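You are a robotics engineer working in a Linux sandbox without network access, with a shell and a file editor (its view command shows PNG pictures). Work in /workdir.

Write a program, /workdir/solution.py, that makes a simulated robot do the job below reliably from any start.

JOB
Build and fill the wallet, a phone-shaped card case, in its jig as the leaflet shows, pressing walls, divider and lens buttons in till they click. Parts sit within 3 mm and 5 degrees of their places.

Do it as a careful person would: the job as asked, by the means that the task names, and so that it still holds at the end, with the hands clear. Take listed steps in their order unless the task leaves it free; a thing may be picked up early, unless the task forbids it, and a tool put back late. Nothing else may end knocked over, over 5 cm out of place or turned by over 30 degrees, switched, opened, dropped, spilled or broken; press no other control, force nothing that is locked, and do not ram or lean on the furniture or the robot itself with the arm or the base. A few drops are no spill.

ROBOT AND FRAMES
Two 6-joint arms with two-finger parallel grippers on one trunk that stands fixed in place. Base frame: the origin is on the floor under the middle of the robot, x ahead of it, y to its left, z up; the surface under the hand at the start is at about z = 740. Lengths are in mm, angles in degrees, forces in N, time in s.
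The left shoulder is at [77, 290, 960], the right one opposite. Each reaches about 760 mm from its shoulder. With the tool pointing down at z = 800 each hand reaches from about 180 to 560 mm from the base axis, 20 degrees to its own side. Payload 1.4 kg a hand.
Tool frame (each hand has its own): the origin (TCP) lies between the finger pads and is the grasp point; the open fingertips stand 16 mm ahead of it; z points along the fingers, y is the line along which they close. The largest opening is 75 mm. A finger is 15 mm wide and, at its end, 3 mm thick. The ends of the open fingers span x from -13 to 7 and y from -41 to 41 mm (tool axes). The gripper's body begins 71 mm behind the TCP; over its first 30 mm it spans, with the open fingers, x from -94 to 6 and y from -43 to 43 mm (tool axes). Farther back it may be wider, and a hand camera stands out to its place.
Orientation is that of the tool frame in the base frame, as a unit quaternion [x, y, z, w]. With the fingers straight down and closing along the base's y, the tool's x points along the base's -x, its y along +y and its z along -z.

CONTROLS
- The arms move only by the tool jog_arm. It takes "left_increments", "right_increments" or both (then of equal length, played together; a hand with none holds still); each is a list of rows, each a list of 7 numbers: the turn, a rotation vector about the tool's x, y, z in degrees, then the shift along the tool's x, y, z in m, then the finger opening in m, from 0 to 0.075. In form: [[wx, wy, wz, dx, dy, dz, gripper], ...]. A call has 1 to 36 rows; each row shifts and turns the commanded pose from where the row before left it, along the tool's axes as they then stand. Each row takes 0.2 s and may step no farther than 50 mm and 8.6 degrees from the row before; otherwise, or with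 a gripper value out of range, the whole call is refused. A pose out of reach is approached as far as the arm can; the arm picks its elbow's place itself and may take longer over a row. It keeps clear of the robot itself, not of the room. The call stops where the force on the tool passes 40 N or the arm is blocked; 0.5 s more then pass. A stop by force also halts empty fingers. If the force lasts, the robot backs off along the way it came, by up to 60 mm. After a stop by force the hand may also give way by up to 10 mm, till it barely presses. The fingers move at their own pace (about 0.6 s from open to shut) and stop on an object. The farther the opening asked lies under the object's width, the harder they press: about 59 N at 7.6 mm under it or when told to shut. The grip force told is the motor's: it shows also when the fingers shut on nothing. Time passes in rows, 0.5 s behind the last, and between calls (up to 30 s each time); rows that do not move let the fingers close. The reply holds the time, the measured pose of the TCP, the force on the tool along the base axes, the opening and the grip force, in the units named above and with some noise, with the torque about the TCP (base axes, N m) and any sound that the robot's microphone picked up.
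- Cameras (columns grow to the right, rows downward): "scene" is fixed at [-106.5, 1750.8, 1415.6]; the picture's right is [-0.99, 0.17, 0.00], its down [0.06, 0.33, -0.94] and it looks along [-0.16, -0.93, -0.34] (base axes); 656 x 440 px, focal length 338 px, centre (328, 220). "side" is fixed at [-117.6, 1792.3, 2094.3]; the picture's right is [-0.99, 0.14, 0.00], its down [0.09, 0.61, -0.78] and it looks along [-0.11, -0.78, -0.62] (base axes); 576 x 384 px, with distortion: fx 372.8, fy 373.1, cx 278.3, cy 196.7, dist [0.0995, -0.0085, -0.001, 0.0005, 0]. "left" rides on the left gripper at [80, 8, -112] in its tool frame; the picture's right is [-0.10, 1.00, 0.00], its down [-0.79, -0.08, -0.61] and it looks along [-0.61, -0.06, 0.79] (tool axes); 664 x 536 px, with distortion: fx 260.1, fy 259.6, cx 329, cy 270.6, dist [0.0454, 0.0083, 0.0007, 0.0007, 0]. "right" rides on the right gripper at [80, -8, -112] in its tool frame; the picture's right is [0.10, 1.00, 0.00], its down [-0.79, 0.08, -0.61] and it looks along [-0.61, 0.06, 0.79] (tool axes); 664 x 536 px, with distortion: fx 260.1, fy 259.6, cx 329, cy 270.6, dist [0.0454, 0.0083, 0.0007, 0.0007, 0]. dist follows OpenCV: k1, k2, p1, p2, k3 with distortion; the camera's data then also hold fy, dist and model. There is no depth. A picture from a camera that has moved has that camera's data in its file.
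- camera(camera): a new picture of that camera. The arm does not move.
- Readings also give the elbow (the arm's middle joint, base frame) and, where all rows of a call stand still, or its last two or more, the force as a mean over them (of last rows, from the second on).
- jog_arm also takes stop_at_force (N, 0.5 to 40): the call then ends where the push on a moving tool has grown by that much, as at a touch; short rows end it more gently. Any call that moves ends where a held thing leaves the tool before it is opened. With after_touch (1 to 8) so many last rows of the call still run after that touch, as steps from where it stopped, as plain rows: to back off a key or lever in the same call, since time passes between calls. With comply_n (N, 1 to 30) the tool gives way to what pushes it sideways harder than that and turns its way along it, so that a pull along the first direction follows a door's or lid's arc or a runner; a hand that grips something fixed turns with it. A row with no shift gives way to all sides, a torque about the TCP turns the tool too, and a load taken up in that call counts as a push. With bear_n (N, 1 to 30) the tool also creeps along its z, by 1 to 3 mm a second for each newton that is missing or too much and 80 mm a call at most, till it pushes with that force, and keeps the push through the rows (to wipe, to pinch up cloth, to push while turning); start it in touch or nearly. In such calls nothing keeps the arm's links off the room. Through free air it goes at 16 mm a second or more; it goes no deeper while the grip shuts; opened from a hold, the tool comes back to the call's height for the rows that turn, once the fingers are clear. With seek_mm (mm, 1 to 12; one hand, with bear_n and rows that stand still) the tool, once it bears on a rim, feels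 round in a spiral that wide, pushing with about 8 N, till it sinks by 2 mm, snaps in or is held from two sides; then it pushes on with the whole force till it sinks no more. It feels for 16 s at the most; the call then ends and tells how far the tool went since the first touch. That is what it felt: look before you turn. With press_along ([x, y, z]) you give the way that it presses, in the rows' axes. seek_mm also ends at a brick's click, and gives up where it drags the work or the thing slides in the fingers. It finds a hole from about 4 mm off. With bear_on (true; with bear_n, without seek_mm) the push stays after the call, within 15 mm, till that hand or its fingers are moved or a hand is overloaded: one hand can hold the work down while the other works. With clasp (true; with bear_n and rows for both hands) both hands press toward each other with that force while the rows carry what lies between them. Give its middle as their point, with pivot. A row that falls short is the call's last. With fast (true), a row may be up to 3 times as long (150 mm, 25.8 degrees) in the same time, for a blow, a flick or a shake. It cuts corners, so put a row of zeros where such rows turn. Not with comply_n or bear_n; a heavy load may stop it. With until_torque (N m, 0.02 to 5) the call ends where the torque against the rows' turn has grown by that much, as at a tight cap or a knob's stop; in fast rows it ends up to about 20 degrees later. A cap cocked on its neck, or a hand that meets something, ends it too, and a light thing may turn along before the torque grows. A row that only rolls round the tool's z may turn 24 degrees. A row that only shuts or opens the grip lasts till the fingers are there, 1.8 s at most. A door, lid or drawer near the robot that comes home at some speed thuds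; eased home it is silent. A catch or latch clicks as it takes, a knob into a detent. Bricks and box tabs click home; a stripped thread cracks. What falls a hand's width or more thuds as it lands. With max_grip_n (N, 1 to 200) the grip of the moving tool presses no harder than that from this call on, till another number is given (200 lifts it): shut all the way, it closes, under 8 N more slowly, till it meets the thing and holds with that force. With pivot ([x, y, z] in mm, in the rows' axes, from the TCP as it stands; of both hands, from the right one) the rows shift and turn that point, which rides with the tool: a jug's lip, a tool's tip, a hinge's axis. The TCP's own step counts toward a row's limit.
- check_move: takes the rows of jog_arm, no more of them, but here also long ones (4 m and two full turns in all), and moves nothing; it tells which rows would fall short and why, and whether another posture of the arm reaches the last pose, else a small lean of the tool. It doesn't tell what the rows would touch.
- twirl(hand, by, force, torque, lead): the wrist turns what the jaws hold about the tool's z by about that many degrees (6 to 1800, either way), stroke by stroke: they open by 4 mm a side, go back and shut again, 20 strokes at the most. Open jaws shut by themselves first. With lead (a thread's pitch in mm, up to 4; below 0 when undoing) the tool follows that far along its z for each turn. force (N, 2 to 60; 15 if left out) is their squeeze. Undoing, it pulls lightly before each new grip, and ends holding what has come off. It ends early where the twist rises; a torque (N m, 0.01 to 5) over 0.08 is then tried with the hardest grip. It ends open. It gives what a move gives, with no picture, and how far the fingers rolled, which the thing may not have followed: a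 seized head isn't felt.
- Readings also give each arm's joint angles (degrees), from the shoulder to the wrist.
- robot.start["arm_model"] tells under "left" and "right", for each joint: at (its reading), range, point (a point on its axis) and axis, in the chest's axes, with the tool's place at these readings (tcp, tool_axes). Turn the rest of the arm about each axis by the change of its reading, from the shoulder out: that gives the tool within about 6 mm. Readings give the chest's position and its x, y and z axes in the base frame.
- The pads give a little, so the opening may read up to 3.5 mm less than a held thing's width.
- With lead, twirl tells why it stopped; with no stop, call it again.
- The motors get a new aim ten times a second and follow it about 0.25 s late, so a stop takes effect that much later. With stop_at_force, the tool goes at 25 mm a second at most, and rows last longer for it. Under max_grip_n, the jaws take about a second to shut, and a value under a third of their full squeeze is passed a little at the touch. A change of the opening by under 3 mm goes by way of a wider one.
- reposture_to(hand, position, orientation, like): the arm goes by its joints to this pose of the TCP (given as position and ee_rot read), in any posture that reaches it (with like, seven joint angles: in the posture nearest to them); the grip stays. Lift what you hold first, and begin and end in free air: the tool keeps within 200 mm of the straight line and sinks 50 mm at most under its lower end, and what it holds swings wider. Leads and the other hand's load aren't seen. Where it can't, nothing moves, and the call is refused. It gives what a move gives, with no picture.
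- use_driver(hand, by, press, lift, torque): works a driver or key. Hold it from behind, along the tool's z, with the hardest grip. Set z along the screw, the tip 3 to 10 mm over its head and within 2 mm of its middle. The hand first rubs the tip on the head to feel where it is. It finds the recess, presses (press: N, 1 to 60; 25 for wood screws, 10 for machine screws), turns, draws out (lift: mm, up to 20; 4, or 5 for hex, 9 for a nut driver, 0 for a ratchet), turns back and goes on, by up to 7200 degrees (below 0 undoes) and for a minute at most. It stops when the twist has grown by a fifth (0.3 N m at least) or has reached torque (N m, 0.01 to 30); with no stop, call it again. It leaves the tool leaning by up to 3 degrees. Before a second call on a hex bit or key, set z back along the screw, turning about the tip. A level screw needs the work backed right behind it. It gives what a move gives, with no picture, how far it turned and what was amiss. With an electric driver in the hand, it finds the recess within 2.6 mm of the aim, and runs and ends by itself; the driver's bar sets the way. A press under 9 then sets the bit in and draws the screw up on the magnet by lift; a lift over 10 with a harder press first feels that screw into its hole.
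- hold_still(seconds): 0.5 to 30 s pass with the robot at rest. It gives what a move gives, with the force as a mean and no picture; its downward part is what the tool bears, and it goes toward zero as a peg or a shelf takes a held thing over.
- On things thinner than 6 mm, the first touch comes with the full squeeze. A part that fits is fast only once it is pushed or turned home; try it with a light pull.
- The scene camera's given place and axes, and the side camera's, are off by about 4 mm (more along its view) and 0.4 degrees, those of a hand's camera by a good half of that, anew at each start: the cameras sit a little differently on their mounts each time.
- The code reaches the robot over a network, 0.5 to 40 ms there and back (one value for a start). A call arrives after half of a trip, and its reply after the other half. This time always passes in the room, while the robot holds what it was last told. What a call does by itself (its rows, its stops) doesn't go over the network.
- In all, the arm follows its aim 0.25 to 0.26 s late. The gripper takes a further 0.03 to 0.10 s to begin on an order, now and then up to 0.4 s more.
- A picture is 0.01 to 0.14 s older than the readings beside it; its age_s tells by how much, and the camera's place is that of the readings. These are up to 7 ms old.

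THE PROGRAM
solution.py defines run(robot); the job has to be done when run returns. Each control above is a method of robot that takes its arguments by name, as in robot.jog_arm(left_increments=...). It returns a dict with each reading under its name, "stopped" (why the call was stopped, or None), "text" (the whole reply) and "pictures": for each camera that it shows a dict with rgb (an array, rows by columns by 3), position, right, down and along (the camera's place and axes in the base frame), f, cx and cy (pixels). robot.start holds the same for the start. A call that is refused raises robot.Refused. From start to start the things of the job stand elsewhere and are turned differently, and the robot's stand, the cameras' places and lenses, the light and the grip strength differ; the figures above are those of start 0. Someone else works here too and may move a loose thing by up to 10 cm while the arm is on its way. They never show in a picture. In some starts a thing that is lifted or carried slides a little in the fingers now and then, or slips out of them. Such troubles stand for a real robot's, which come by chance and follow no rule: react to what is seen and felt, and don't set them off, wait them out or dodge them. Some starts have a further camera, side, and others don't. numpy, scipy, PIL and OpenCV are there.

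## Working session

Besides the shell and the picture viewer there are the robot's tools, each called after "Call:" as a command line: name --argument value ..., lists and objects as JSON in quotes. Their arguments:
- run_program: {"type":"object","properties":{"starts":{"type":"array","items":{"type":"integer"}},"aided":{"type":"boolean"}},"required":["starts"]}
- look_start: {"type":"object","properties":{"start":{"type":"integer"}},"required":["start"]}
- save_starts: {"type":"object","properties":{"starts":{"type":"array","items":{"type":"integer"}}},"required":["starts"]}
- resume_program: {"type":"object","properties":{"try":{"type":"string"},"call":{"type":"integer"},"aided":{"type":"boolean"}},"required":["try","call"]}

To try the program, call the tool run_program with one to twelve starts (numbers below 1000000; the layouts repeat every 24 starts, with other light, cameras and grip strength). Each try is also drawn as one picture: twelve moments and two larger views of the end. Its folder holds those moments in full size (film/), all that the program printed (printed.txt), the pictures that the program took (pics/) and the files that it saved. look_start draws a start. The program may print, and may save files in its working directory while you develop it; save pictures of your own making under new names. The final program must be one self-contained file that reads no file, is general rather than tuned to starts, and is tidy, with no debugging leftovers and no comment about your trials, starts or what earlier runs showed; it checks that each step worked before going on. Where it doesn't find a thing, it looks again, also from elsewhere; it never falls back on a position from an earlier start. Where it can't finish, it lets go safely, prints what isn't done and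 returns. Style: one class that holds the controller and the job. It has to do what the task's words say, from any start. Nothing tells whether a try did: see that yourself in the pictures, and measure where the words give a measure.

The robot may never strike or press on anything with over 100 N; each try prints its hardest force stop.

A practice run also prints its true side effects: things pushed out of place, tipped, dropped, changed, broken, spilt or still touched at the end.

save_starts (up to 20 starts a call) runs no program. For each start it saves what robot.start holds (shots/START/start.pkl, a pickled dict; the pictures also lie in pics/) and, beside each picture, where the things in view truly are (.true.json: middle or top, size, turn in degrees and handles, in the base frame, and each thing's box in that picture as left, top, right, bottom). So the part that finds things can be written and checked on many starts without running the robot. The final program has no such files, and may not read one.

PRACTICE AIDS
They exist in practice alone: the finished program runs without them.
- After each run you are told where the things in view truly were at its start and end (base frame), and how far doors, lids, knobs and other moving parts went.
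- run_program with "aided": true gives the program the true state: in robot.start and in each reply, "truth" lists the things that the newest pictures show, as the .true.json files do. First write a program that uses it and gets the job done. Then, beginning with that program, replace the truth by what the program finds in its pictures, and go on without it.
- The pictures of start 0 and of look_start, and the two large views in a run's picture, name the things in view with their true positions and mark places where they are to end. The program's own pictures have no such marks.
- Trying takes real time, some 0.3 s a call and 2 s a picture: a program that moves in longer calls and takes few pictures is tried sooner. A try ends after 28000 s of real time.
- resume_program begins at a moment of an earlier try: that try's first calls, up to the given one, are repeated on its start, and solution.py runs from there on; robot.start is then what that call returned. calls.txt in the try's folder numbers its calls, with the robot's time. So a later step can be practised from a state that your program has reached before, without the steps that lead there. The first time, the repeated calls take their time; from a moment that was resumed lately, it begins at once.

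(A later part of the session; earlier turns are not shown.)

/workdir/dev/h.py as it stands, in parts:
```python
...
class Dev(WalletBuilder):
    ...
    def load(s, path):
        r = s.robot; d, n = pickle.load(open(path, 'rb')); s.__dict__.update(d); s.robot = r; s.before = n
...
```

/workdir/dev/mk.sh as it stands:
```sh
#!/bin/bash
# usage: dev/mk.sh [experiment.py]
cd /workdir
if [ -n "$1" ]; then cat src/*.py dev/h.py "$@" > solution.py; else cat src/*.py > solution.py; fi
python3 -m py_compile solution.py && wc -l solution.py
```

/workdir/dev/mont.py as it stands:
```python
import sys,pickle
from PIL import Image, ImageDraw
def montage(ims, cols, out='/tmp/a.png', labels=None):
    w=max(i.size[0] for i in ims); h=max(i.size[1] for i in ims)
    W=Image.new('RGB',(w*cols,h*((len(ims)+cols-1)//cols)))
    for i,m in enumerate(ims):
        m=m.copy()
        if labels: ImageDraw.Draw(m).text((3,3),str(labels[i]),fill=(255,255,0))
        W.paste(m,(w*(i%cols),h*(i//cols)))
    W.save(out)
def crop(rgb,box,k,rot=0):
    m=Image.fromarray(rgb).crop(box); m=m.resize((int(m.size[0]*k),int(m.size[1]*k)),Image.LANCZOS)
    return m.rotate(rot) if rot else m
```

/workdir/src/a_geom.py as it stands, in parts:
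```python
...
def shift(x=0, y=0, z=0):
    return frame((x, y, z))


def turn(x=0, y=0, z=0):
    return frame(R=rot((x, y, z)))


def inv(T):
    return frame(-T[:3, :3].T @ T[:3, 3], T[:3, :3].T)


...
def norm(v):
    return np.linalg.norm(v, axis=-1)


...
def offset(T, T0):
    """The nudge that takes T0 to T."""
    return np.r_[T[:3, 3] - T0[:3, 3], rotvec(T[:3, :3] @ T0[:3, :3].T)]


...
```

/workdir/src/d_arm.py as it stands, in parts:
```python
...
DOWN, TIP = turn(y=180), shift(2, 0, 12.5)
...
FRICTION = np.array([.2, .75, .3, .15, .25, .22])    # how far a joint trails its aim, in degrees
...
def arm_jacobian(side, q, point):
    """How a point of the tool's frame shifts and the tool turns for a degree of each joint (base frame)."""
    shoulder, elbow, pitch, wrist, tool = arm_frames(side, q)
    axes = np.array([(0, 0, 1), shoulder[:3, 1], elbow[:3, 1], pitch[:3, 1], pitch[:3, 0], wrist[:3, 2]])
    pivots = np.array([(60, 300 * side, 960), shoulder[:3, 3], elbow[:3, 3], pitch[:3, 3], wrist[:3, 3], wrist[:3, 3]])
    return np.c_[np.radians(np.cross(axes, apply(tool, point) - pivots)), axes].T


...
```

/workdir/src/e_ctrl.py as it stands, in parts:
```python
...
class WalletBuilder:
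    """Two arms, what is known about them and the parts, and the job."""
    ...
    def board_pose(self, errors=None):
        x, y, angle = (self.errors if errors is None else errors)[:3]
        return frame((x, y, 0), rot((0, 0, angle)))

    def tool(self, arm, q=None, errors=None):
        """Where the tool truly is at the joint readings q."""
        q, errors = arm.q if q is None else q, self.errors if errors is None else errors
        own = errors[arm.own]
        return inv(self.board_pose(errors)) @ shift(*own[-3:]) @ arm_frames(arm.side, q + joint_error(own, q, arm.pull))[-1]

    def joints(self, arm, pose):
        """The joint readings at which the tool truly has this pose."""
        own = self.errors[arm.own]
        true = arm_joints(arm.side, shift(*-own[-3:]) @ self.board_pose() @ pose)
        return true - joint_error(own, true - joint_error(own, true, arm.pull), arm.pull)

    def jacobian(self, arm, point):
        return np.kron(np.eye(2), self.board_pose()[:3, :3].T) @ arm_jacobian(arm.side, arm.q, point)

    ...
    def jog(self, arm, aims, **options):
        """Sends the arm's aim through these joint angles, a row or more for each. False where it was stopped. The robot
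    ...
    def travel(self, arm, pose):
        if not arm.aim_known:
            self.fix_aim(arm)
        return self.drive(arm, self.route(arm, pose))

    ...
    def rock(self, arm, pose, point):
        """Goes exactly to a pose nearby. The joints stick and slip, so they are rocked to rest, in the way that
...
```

Call:
run_program --starts '[0,11]' --aided true

```text
start 0: the program ran to its end; ended at 338 s after 196 calls; force stops 0; side effects: none; picture: runs/032_start0/film.png
truly, at the start (base frame, mm): sim pocket insert middle [609.0, 55.0, 759.0], turned 0.0 degrees; red sim card middle [437.0, 110.0, 756.0], turned -90.0 degrees; green sim card middle [437.0, 55.0, 756.0], turned -90.0 degrees; orange eject pin middle [437.0, -2.0, 757.0], turned -90.0 degrees; yellow travel card middle [433.0, -195.0, 756.0], turned -90.0 degrees; purple travel card middle [513.0, -195.0, 756.0], turned -90.0 degrees; blue wallet cover middle [605.0, -148.0, 761.0], turned -90.0 degrees; long wall strip middle [405.0, 284.0, 754.0], turned -141.0 degrees; long wall strip middle [543.0, -10.0, 757.0], turned 52.0 degrees; white end wall middle [486.0, 387.0, 750.0], turned 121.0 degrees; grey end wall middle [597.0, 148.0, 754.0], turned -73.0 degrees; divider strip middle [411.0, 195.0, 754.0], turned -36.0 degrees; black lens button middle [325.0, -185.0, 745.0], turned 103.0 degrees; black lens button middle [352.0, -83.0, 745.0], turned 85.0 degrees; slotted wallet back middle [525.0, 55.0, 751.0], turned -90.0 degrees; wallet parts board middle [525.0, 55.0, 748.0], turned -90.0 degrees
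truly, at the end (base frame, mm): sim pocket insert middle [609.0, 55.0, 759.0], turned 0.0 degrees; red sim card middle [437.0, 110.0, 756.0], turned -90.0 degrees; green sim card middle [437.0, 55.0, 756.0], turned -90.0 degrees; orange eject pin middle [437.0, -2.0, 757.0], turned -90.0 degrees; yellow travel card middle [433.0, -195.0, 756.0], turned -90.0 degrees; purple travel card middle [513.0, -195.0, 756.0], turned -90.0 degrees; blue wallet cover middle [605.0, -148.0, 761.0], turned -90.0 degrees; long wall strip middle [405.0, 284.0, 754.0], turned -141.0 degrees; long wall strip middle [543.0, -10.0, 757.0], turned 52.0 degrees; white end wall middle [486.0, 387.0, 750.0], turned 121.0 degrees; grey end wall middle [597.0, 148.0, 754.0], turned -73.0 degrees; divider strip middle [411.0, 195.0, 754.0], turned -36.0 degrees; black lens button middle [325.0, -185.0, 745.0], turned 103.0 degrees; black lens button middle [352.0, -83.0, 745.0], turned 85.0 degrees; slotted wallet back middle [525.0, 55.0, 751.0], turned -90.0 degrees
calls 196 real 218 s in calls 217 s

start 11: the program ran to its end; ended at 337 s after 196 calls; force stops 0; side effects: none; picture: runs/032_start11/film.png
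truly, at the start (base frame, mm): sim pocket insert middle [559.0, 55.0, 759.0], turned 0.0 degrees; red sim card middle [387.0, 110.0, 756.0], turned -90.0 degrees; green sim card middle [387.0, 55.0, 756.0], turned -90.0 degrees; orange eject pin middle [387.0, -3.0, 757.0], turned -90.0 degrees; yellow travel card middle [383.0, -195.0, 756.0], turned -90.0 degrees; purple travel card middle [463.0, -195.0, 756.0], turned -90.0 degrees; blue wallet cover middle [555.0, -148.0, 761.0], turned -90.0 degrees; long wall strip middle [580.0, 299.0, 751.0], turned 98.0 degrees; long wall strip middle [422.0, -37.0, 751.0], turned 92.0 degrees; white end wall middle [342.0, 356.0, 748.0], turned -146.0 degrees; grey end wall middle [447.0, 377.0, 750.0], turned -154.0 degrees; divider strip middle [298.0, 145.0, 744.0], turned -140.0 degrees; black lens button middle [560.0, 136.0, 754.0], turned -169.0 degrees; black lens button middle [607.0, 2.0, 748.0], turned -162.0 degrees; slotted wallet back middle [475.0, 55.0, 751.0], turned -90.0 degrees; wallet parts board middle [475.0, 55.0, 748.0], turned -90.0 degrees
truly, at the end (base frame, mm): sim pocket insert middle [559.0, 55.0, 759.0], turned 0.0 degrees; red sim card middle [387.0, 110.0, 756.0], turned -90.0 degrees; green sim card middle [387.0, 55.0, 756.0], turned -90.0 degrees; orange eject pin middle [387.0, -3.0, 757.0], turned -90.0 degrees; yellow travel card middle [383.0, -195.0, 756.0], turned -90.0 degrees; purple travel card middle [463.0, -195.0, 756.0], turned -90.0 degrees; blue wallet cover middle [555.0, -148.0, 761.0], turned -90.0 degrees; long wall strip middle [580.0, 299.0, 751.0], turned 98.0 degrees; long wall strip middle [422.0, -37.0, 751.0], turned 92.0 degrees; white end wall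 middle [342.0, 356.0, 748.0], turned -146.0 degrees; grey end wall middle [447.0, 377.0, 750.0], turned -154.0 degrees; divider strip middle [298.0, 145.0, 744.0], turned -140.0 degrees; black lens button middle [560.0, 136.0, 754.0], turned -169.0 degrees; slotted wallet back middle [475.0, 55.0, 751.0], turned -90.0 degrees; wallet parts board middle [475.0, 55.0, 748.0], turned -90.0 degrees
calls 196 real 221 s in calls 220 s
```

```bash
cd /workdir && cat > /tmp/d.py <<'E'
import pickle,numpy as np
np.set_printoptions(suppress=True,precision=2,linewidth=200)
for run in ('032_start0','032_start11'):
  D=pickle.load(open(f'runs/{run}/D.pkl','rb'))
  for k in (0,1):
    print(run,k)
    for tag in ('rockA','rockB','rockC','way1','way2','sh1','sh2'):
        R=[d for d in D if d[0]==tag and d[2]==k]; E=np.array([d[5]-d[4] for d in R])
        print(' ',tag,'mean',E.mean(0),'sd',E.std(0))
    for tag,js in (('step',(3,4,5)),('shstep',(1,))):
        R=[d for d in D if d[0]==tag and d[2]==k]
        for j in js: print(' ',tag,j,np.array([d[5][j]-d[3][j] for d in R]),'trail %.2f'%(R[-1][6][j]-R[-1][5][j]))
E
python3 /tmp/d.py | sed 's/  */ /g; s/\[ /[/g; s/ \]/]/g; s/0\././g; s/-\. /. /g'
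```

```text
032_start0 0
 rockA mean [.01 . .03 -.07 -.12 -.07] sd [.12 .04 .37 .28 .1 .06]
 rockB mean [-.01 . .02 .04 -.06 -.02] sd [.08 .04 .28 .22 .11 .08]
 rockC mean [. .02 -.03 .05 -.14 -.06] sd [.05 .05 .4 .34 .09 .14]
 way1 mean [. . -.03 -.01 -.12 -.05] sd [.05 .03 .27 .29 .12 .11]
 way2 mean [. -.01 .03 -.01 -.07 -.02] sd [.09 .05 .27 .26 .11 .09]
 sh1 mean [-.01 .09 -.02 -.01 .02 .] sd [.04 .15 .37 .39 .07 .]
 sh2 mean [. -.25 .04 -.03 . .] sd [.09 .18 .31 .39 .06 .01]
 step 3 [.01 . -.19 .77 .02 . .11 .19 -.01 .58] trail -.53
 step 4 [. . . .39 -.01 .02 . .1 . .31] trail .20
 step 5 [. . . .61 . . .3 . . .2] trail .06
 shstep 1 [-.04 .5 . . .03 -.01 .02 -.04 .5 -.02 .01 .01] trail .78
032_start0 1
 rockA mean [-.03 -.01 .01 .02 -.01 -.07] sd [.09 .03 .15 .13 .11 .09]
 rockB mean [.01 . -.02 .08 .01 .] sd [.11 .03 .16 .17 .1 .09]
 rockC mean [. . -.01 -.03 -.03 -.09] sd [.06 .02 .16 .2 .09 .1]
 way1 mean [-.02 . . -.06 .01 -.07] sd [.09 .04 .11 .14 .18 .14]
 way2 mean [.01 . . -.03 -.03 -.14] sd [.05 .02 .06 .18 .13 .08]
 sh1 mean [-.01 -.06 .03 -.01 .01 .01] sd [.08 .1 .2 .11 .05 .05]
 sh2 mean [-.01 -.11 -.03 .04 . -.01] sd [.06 .23 .32 .33 .07 .05]
 step 3 [-.05 .01 .01 .44 . . .01 .01 -.01 .] trail .25
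 step 4 [-.01 .01 . -.02 .03 . .35 . .01 .] trail .51
 step 5 [-.09 -.01 . .31 -.01 . .21 . -.1 .] trail .76
 shstep 1 [-.01 .13 .01 .03 -.02 . .38 -.02 .01 .25 . .11] trail .54
032_start11 0
 rockA mean [.01 -.01 -.06 -.06 -.08 -.07] sd [.07 .03 .24 .15 .12 .07]
 rockB mean [. . .01 -.11 -.08 -.08] sd [.07 .05 .38 .31 .08 .11]
 rockC mean [-.02 . -.02 .03 -.07 .] sd [.08 .04 .22 .25 .1 .1]
 way1 mean [.01 . -.01 .05 -.03 -.01] sd [.08 .03 .2 .18 .11 .05]
 way2 mean [.01 . .01 -.16 -.29 -.15] sd [.05 .02 .22 .25 .07 .13]
 sh1 mean [-.01 -.03 .01 -.04 .02 .02] sd [.07 .19 .46 .44 .04 .06]
 sh2 mean [-.01 -.07 .01 -.02 . -.02] sd [.07 .17 .37 .27 .04 .09]
 step 3 [.65 . -.02 -.01 .01 .74 -.04 . . .] trail .01
 step 4 [.01 . .01 .41 -.01 .21 . . -.01 .] trail .80
 step 5 [.49 . . . . .5 -.01 . . .] trail .47
 shstep 1 [.3 . .13 . .03 .04 -.05 .03 .04 .01 .33 .29] trail .61
032_start11 1
 rockA mean [.01 -.01 .02 .06 .01 -.07] sd [.1 .02 .08 .17 .13 .09]
 rockB mean [-.01 . . -.04 -.06 -.08] sd [.09 .03 .13 .13 .07 .06]
 rockC mean [. -.01 -.01 -.05 -.02 -.07] sd [.12 .03 .15 .15 .13 .14]
 way1 mean [.01 . . -.11 -.03 -.02] sd [.08 .03 .09 .16 .12 .1]
 way2 mean [. . .01 -.06 -.12 -.2] sd [.05 .03 .16 .15 .12 .08]
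 sh1 mean [. .08 .03 -.04 . -.01] sd [.06 .13 .14 .27 .07 .07]
 sh2 mean [-.01 .08 -.01 .03 . .] sd [.09 .11 .15 .12 .06 .1]
 step 3 [.4 -.08 .04 . .1 -.03 -.07 .07 .43 .07] trail .03
 step 4 [.3 . .01 . .39 .01 -.02 .01 -.02 .33] trail .28
 step 5 [.4 . -.11 . .3 -.01 .01 . .11 .19] trail .27
 shstep 1 [-.01 .12 . . . .57 -.01 .09 -.01 . .01 .03] trail .69
```

```bash
cd /workdir && cat > /tmp/d.py <<'E'
exec(open('dev/lib.py').read())
D=pickle.load(open('runs/032_start0/D.pkl','rb'))
for tag in ('rockA','step','shstep'):
    for d in [d for d in D if d[0]==tag and d[2]==0][:10]:
        J=arm_jacobian(1,d[5],(0,0,0)); print(tag,d[5]-d[6],J@(d[5]-d[6]))
print(D[0][5]); print(J[:3])
E
python3 /tmp/d.py | sed 's/  */ /g; s/\[ /[/g; s/ \]/]/g; s/0\././g; s/-\. /. /g'
```

```text
rockA [.06 -.22 .32 -.12 -.32 -.14] [-.71 .17 .34 -.2 .16 -.17]
rockA [-.09 -.14 . .1 -.22 -.01] [-.91 -1.14 1.13 -.19 .09 -.17]
rockA [.04 -.18 .08 -.08 -.07 -.08] [.31 -.02 1.19 -.12 -.1 -.06]
rockA [. -.18 -.08 .04 -.09 -.08] [.38 -.53 1.97 -.17 -.13 -.1]
rockA [.01 -.18 .63 -.72 -.11 .06] [.06 -.35 -1.1 -.26 -.15 .03]
rockA [.15 -.17 .02 -.12 -.13 -.09] [1.17 .38 1.46 -.23 -.14 .02]
rockA [.03 -.17 .1 .17 -.08 -.01] [-.65 .58 .78 .01 .13 -.]
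rockA [.05 -.12 -.2 .39 -.01 -.15] [-.05 .66 1.81 .09 .06 -.09]
rockA [-.11 -.13 .09 -.11 .03 -.08] [-.29 -.89 .77 -.04 -.14 -.17]
rockA [.11 -.17 .23 -.24 -.23 -.14] [.42 .21 .52 -.23 -.03 -.1]
step [.02 -.03 .2 -.22 -.27 -.45] [-.36 -.14 -.69 -.06 .12 -.48]
step [.02 -.03 .2 -.3 -.35 -.53] [-.23 -.47 -.65 -.14 .1 -.58]
step [.01 -.05 .5 -.57 -.44 -.61] [-.69 -.5 -1.82 -.17 .15 -.69]
step [-.13 -.05 -.03 .11 -.13 -.08] [-1.06 -1.11 .52 -.05 .1 -.24]
step [-.07 -.02 . .05 -.22 -.16] [-.9 -.84 .06 -.09 .16 -.29]
step [-.01 -.03 . -.03 -.28 -.24] [-.38 -.69 .19 -.16 .12 -.32]
step [-.12 -.04 . .01 -.37 -.02] [-1.23 -1.82 .22 -.29 .19 -.26]
step [-.01 .02 -.07 .12 -.35 -.1] [-.81 -.75 -.02 -.18 .25 -.21]
step [-.02 .03 -.08 .03 -.43 -.18] [-.67 -1.17 .02 -.27 .23 -.32]
step [.01 .04 -.5 .53 -.2 -.06] [-.16 -.49 1.76 -.09 .17 -.11]
shstep [-.06 -1.02 .33 -.21 -.03 .03] [.88 -1.46 7.44 -.57 -.7 -.04]
shstep [-.02 -.59 .2 .16 -.02 .03] [-.38 -.08 4.05 -.17 -.17 -.]
shstep [-.02 -.65 .19 .15 -.02 .03] [-.15 -.18 4.67 -.22 -.24 .01]
shstep [-.03 -.73 .19 .15 -.03 .03] [-.11 -.37 5.28 -.26 -.29 -.01]
shstep [.01 -.76 .17 .07 -.01 .03] [.53 -.39 5.77 -.33 -.41 .03]
shstep [.02 -.85 .2 -.15 -.01 .03] [1.34 -.88 6.52 -.49 -.63 .04]
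shstep [. -.9 .19 -.12 -.02 .03] [1.3 -1.09 7. -.52 -.66 .01]
shstep [.01 -1.01 .51 -.33 -.01 .03] [1.03 -.69 6.53 -.52 -.66 .03]
shstep [.01 -.58 .01 .37 -.01 .03] [-.11 .19 4.74 -.14 -.15 .04]
shstep [.02 -.66 .03 .3 -.01 .02] [.24 -.03 5.44 -.22 -.26 .04]
[-36.43 53.4 -28.98 -43.28 13.39 33.9]
[[5.2 -1.95 -4.1 -3.39 1.68 .]
 [7.46 1.44 3.03 2.5 2.4 -.77]
 [. -8.74 -4.98 -.67 .24 -.01]]
```

```bash
cd /workdir
cat > dev/e20.py <<'E'
def experiment(robot):
    w = WalletBuilder(robot); rng = np.random.default_rng(1); D = []; point = np.array((2, 0, 16.))
    for arm in w.arms:
        w.travel(arm, inv(w.board_pose()) @ shift(250, 340 * arm.side, 960) @ DOWN)
    for k, (arm, x, y, tilt) in enumerate(((w.arms[0], 500, 0, 23), (w.arms[1], 380, -100, 0))):
        centre = inv(w.board_pose()) @ shift(x, y, 800) @ turn(y=-tilt) @ DOWN
        w.travel(arm, centre); w.rock(arm, centre, point); arm.lag = np.zeros(6)
        for tag, m, amp, n in (('V0', (1, 1, 1, 1, 1, 1), (1.4, .5), 8), ('V1', (1, 0, 1, 1, 1, 1), (1.4, .5), 8), ('V2', (1, 0, 1, 1, 1, 1), (1.1, .7), 4),
                               ('V3', (1, 0, 0, 1, 1, 1), (1.1, .7), 4), ('V4', (0, 0, 0, 1, 1, 1), (1.3, .7), 4), ('V5', (.7, 0, .7, .7, .7, .7), (1, .8), 4)):
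            for _ in range(15):
                pose = shift(*rng.uniform(-1, 1, 3)) @ centre; goal = w.joints(arm, pose); J = w.jacobian(arm, point)
                if not m[1]:
                    W = J * np.array((1, 1, 1, .3, .3, 1))[:, None]; d = arm.q[1] - goal[1]; r = [0, 2, 3, 4, 5]
                    goal[r] -= np.linalg.lstsq(W[:, r], W[:, 1] * d, rcond=None)[0]; goal[1] += d
                signs = np.array(list(itertools.product((-1, 1), repeat=6))) * m
                sway = signs * (.3 * FRICTION + .25) @ J.T * (1, 1, 2, 1, 1, 1)
                swing = signs[norm(sway).argmin()] * (FRICTION + .25)
                w.jog(arm, [goal + swing * s * (-1) ** (i // 2) for i, s in enumerate(np.linspace(*amp, n))] + [goal]); arm.pull = np.zeros(6)
                D.append((tag, k, offset(w.tool(arm) @ shift(*point), pose @ shift(*point)), arm.q - goal))
        pickle.dump(D, open('D.pkl', 'wb'))
        w.travel(arm, inv(w.board_pose()) @ shift(250, 340 * arm.side, 960) @ DOWN)
E
dev/mk.sh dev/e20.py
```

```text
2127 solution.py
```

Call:
run_program --starts '[0,11]'

```text
start 0: the program ran to its end; ended at 350 s after 190 calls; force stops 0; side effects: none; picture: runs/033_start0/film.png
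truly, at the start (base frame, mm): sim pocket insert middle [609.0, 55.0, 759.0], turned 0.0 degrees; red sim card middle [437.0, 110.0, 756.0], turned -90.0 degrees; green sim card middle [437.0, 55.0, 756.0], turned -90.0 degrees; orange eject pin middle [437.0, -2.0, 757.0], turned -90.0 degrees; yellow travel card middle [433.0, -195.0, 756.0], turned -90.0 degrees; purple travel card middle [513.0, -195.0, 756.0], turned -90.0 degrees; blue wallet cover middle [605.0, -148.0, 761.0], turned -90.0 degrees; long wall strip middle [405.0, 284.0, 754.0], turned -141.0 degrees; long wall strip middle [543.0, -10.0, 757.0], turned 52.0 degrees; white end wall middle [486.0, 387.0, 750.0], turned 121.0 degrees; grey end wall middle [597.0, 148.0, 754.0], turned -73.0 degrees; divider strip middle [411.0, 195.0, 754.0], turned -36.0 degrees; black lens button middle [325.0, -185.0, 745.0], turned 103.0 degrees; black lens button middle [352.0, -83.0, 745.0], turned 85.0 degrees; slotted wallet back middle [525.0, 55.0, 751.0], turned -90.0 degrees; wallet parts board middle [525.0, 55.0, 748.0], turned -90.0 degrees
truly, at the end (base frame, mm): sim pocket insert middle [609.0, 55.0, 759.0], turned 0.0 degrees; red sim card middle [437.0, 110.0, 756.0], turned -90.0 degrees; green sim card middle [437.0, 55.0, 756.0], turned -90.0 degrees; orange eject pin middle [437.0, -2.0, 757.0], turned -90.0 degrees; yellow travel card middle [433.0, -195.0, 756.0], turned -90.0 degrees; purple travel card middle [513.0, -195.0, 756.0], turned -90.0 degrees; blue wallet cover middle [605.0, -148.0, 761.0], turned -90.0 degrees; long wall strip middle [405.0, 284.0, 754.0], turned -141.0 degrees; long wall strip middle [543.0, -10.0, 757.0], turned 52.0 degrees; white end wall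 middle [486.0, 387.0, 750.0], turned 121.0 degrees; grey end wall middle [597.0, 148.0, 754.0], turned -73.0 degrees; divider strip middle [411.0, 195.0, 754.0], turned -36.0 degrees; black lens button middle [325.0, -185.0, 745.0], turned 103.0 degrees; black lens button middle [352.0, -83.0, 745.0], turned 85.0 degrees; slotted wallet back middle [525.0, 55.0, 751.0], turned -90.0 degrees
calls 190 real 138 s in calls 137 s

start 11: the program ran to its end; ended at 349 s after 190 calls; force stops 0; side effects: none; picture: runs/033_start11/film.png
truly, at the start (base frame, mm): sim pocket insert middle [559.0, 55.0, 759.0], turned 0.0 degrees; red sim card middle [387.0, 110.0, 756.0], turned -90.0 degrees; green sim card middle [387.0, 55.0, 756.0], turned -90.0 degrees; orange eject pin middle [387.0, -3.0, 757.0], turned -90.0 degrees; yellow travel card middle [383.0, -195.0, 756.0], turned -90.0 degrees; purple travel card middle [463.0, -195.0, 756.0], turned -90.0 degrees; blue wallet cover middle [555.0, -148.0, 761.0], turned -90.0 degrees; long wall strip middle [580.0, 299.0, 751.0], turned 98.0 degrees; long wall strip middle [422.0, -37.0, 751.0], turned 92.0 degrees; white end wall middle [342.0, 356.0, 748.0], turned -146.0 degrees; grey end wall middle [447.0, 377.0, 750.0], turned -154.0 degrees; divider strip middle [298.0, 145.0, 744.0], turned -140.0 degrees; black lens button middle [560.0, 136.0, 754.0], turned -169.0 degrees; black lens button middle [607.0, 2.0, 748.0], turned -162.0 degrees; slotted wallet back middle [475.0, 55.0, 751.0], turned -90.0 degrees; wallet parts board middle [475.0, 55.0, 748.0], turned -90.0 degrees
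truly, at the end (base frame, mm): sim pocket insert middle [559.0, 55.0, 759.0], turned 0.0 degrees; red sim card middle [387.0, 110.0, 756.0], turned -90.0 degrees; green sim card middle [387.0, 55.0, 756.0], turned -90.0 degrees; orange eject pin middle [387.0, -3.0, 757.0], turned -90.0 degrees; yellow travel card middle [383.0, -195.0, 756.0], turned -90.0 degrees; purple travel card middle [463.0, -195.0, 756.0], turned -90.0 degrees; blue wallet cover middle [555.0, -148.0, 761.0], turned -90.0 degrees; long wall strip middle [580.0, 299.0, 751.0], turned 98.0 degrees; long wall strip middle [422.0, -37.0, 751.0], turned 92.0 degrees; white end wall middle [342.0, 356.0, 748.0], turned -146.0 degrees; grey end wall middle [447.0, 377.0, 750.0], turned -154.0 degrees; divider strip middle [298.0, 145.0, 744.0], turned -140.0 degrees; black lens button middle [560.0, 136.0, 754.0], turned -169.0 degrees; slotted wallet back middle [475.0, 55.0, 751.0], turned -90.0 degrees; wallet parts board middle [475.0, 55.0, 748.0], turned -90.0 degrees
calls 190 real 136 s in calls 136 s
```

```bash
cd /workdir; cat > /tmp/d.py <<'E'
import pickle,numpy as np
np.set_printoptions(suppress=True,precision=2,linewidth=200)
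D=[d+(r,) for r in ('033_start0','033_start11') for d in pickle.load(open(f'runs/{r}/D.pkl','rb'))]
for k in (0,1):
    for tag in ('V0','V1','V2','V3','V4','V5'):
        E=np.array([d[2] for d in D if d[0]==tag and d[1]==k]); Q=np.array([d[3] for d in D if d[0]==tag and d[1]==k])
        print(k,tag,'mean',E.mean(0)[:3],'rms',np.sqrt((E**2).mean(0)),'q',Q.std(0),'p %.2f'%np.mean((np.abs(E[:,:3])<(.5,.4,1.8)).all(1)))
E
python3 /tmp/d.py | sed 's/  */ /g; s/\[ /[/g; s/ \]/]/g; s/0\././g; s/-\. /. /g'
```

```text
0 V0 mean [-.74 -1.38 -2.46] rms [1.08 1.64 2.92 .36 .26 .13] q [.07 .18 .31 .29 .11 .12] p .00
0 V1 mean [.08 -.59 -.29] rms [.85 .94 1.34 .37 .23 .11] q [.06 .04 .29 .23 .13 .09] p .10
0 V2 mean [.14 -.55 -.36] rms [.78 1. 1.32 .43 .23 .13] q [.06 .04 .29 .25 .12 .1] p .03
0 V3 mean [.39 -.61 -.31] rms [.83 .98 1.01 .41 .15 .13] q [.08 .05 .22 .25 .1 .12] p .23
0 V4 mean [-.27 -.38 -.13] rms [.82 .83 1.3 .42 .29 .15] q [.08 .04 .28 .29 .12 .11] p .17
0 V5 mean [.41 -.22 -.06] rms [.67 .84 1.13 .41 .14 .13] q [.07 .04 .26 .24 .13 .1] p .13
1 V0 mean [.66 -.97 -1.27] rms [.89 1.26 1.47 .23 .21 .12] q [.08 .11 .18 .15 .09 .11] p .13
1 V1 mean [.43 -.44 -.13] rms [.68 1.02 .54 .27 .17 .09] q [.06 .03 .14 .15 .08 .09] p .10
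1 V2 mean [.46 -.49 -.21] rms [.73 .92 .58 .23 .22 .12] q [.07 .04 .15 .17 .08 .11] p .13
1 V3 mean [.5 -.06 -.31] rms [.67 .92 .47 .25 .15 .09] q [.07 .03 .1 .14 .13 .1] p .20
1 V4 mean [.61 -.27 -.2] rms [.85 .81 .46 .23 .18 .15] q [.07 .04 .12 .19 .1 .09] p .23
1 V5 mean [.01 .05 .36] rms [.52 .85 .68 .15 .16 .08] q [.07 .04 .16 .14 .08 .08] p .20
```

```bash
cd /workdir; wc -l src/*.py; cat dev/mk.sh
```

```text
   187 src/a_geom.py
   110 src/b_parts.py
   191 src/c_vision.py
   159 src/c_wsearch.py
   136 src/d_arm.py
   128 src/d_grasp.py
   353 src/e_ctrl.py
   106 src/f_find.py
   167 src/f_plan.py
   442 src/g_job.py
  1979 total
#!/bin/bash
# usage: dev/mk.sh [experiment.py]
cd /workdir
if [ -n "$1" ]; then cat src/*.py dev/h.py "$@" > solution.py; else cat src/*.py > solution.py; fi
python3 -m py_compile solution.py && wc -l solution.py
```

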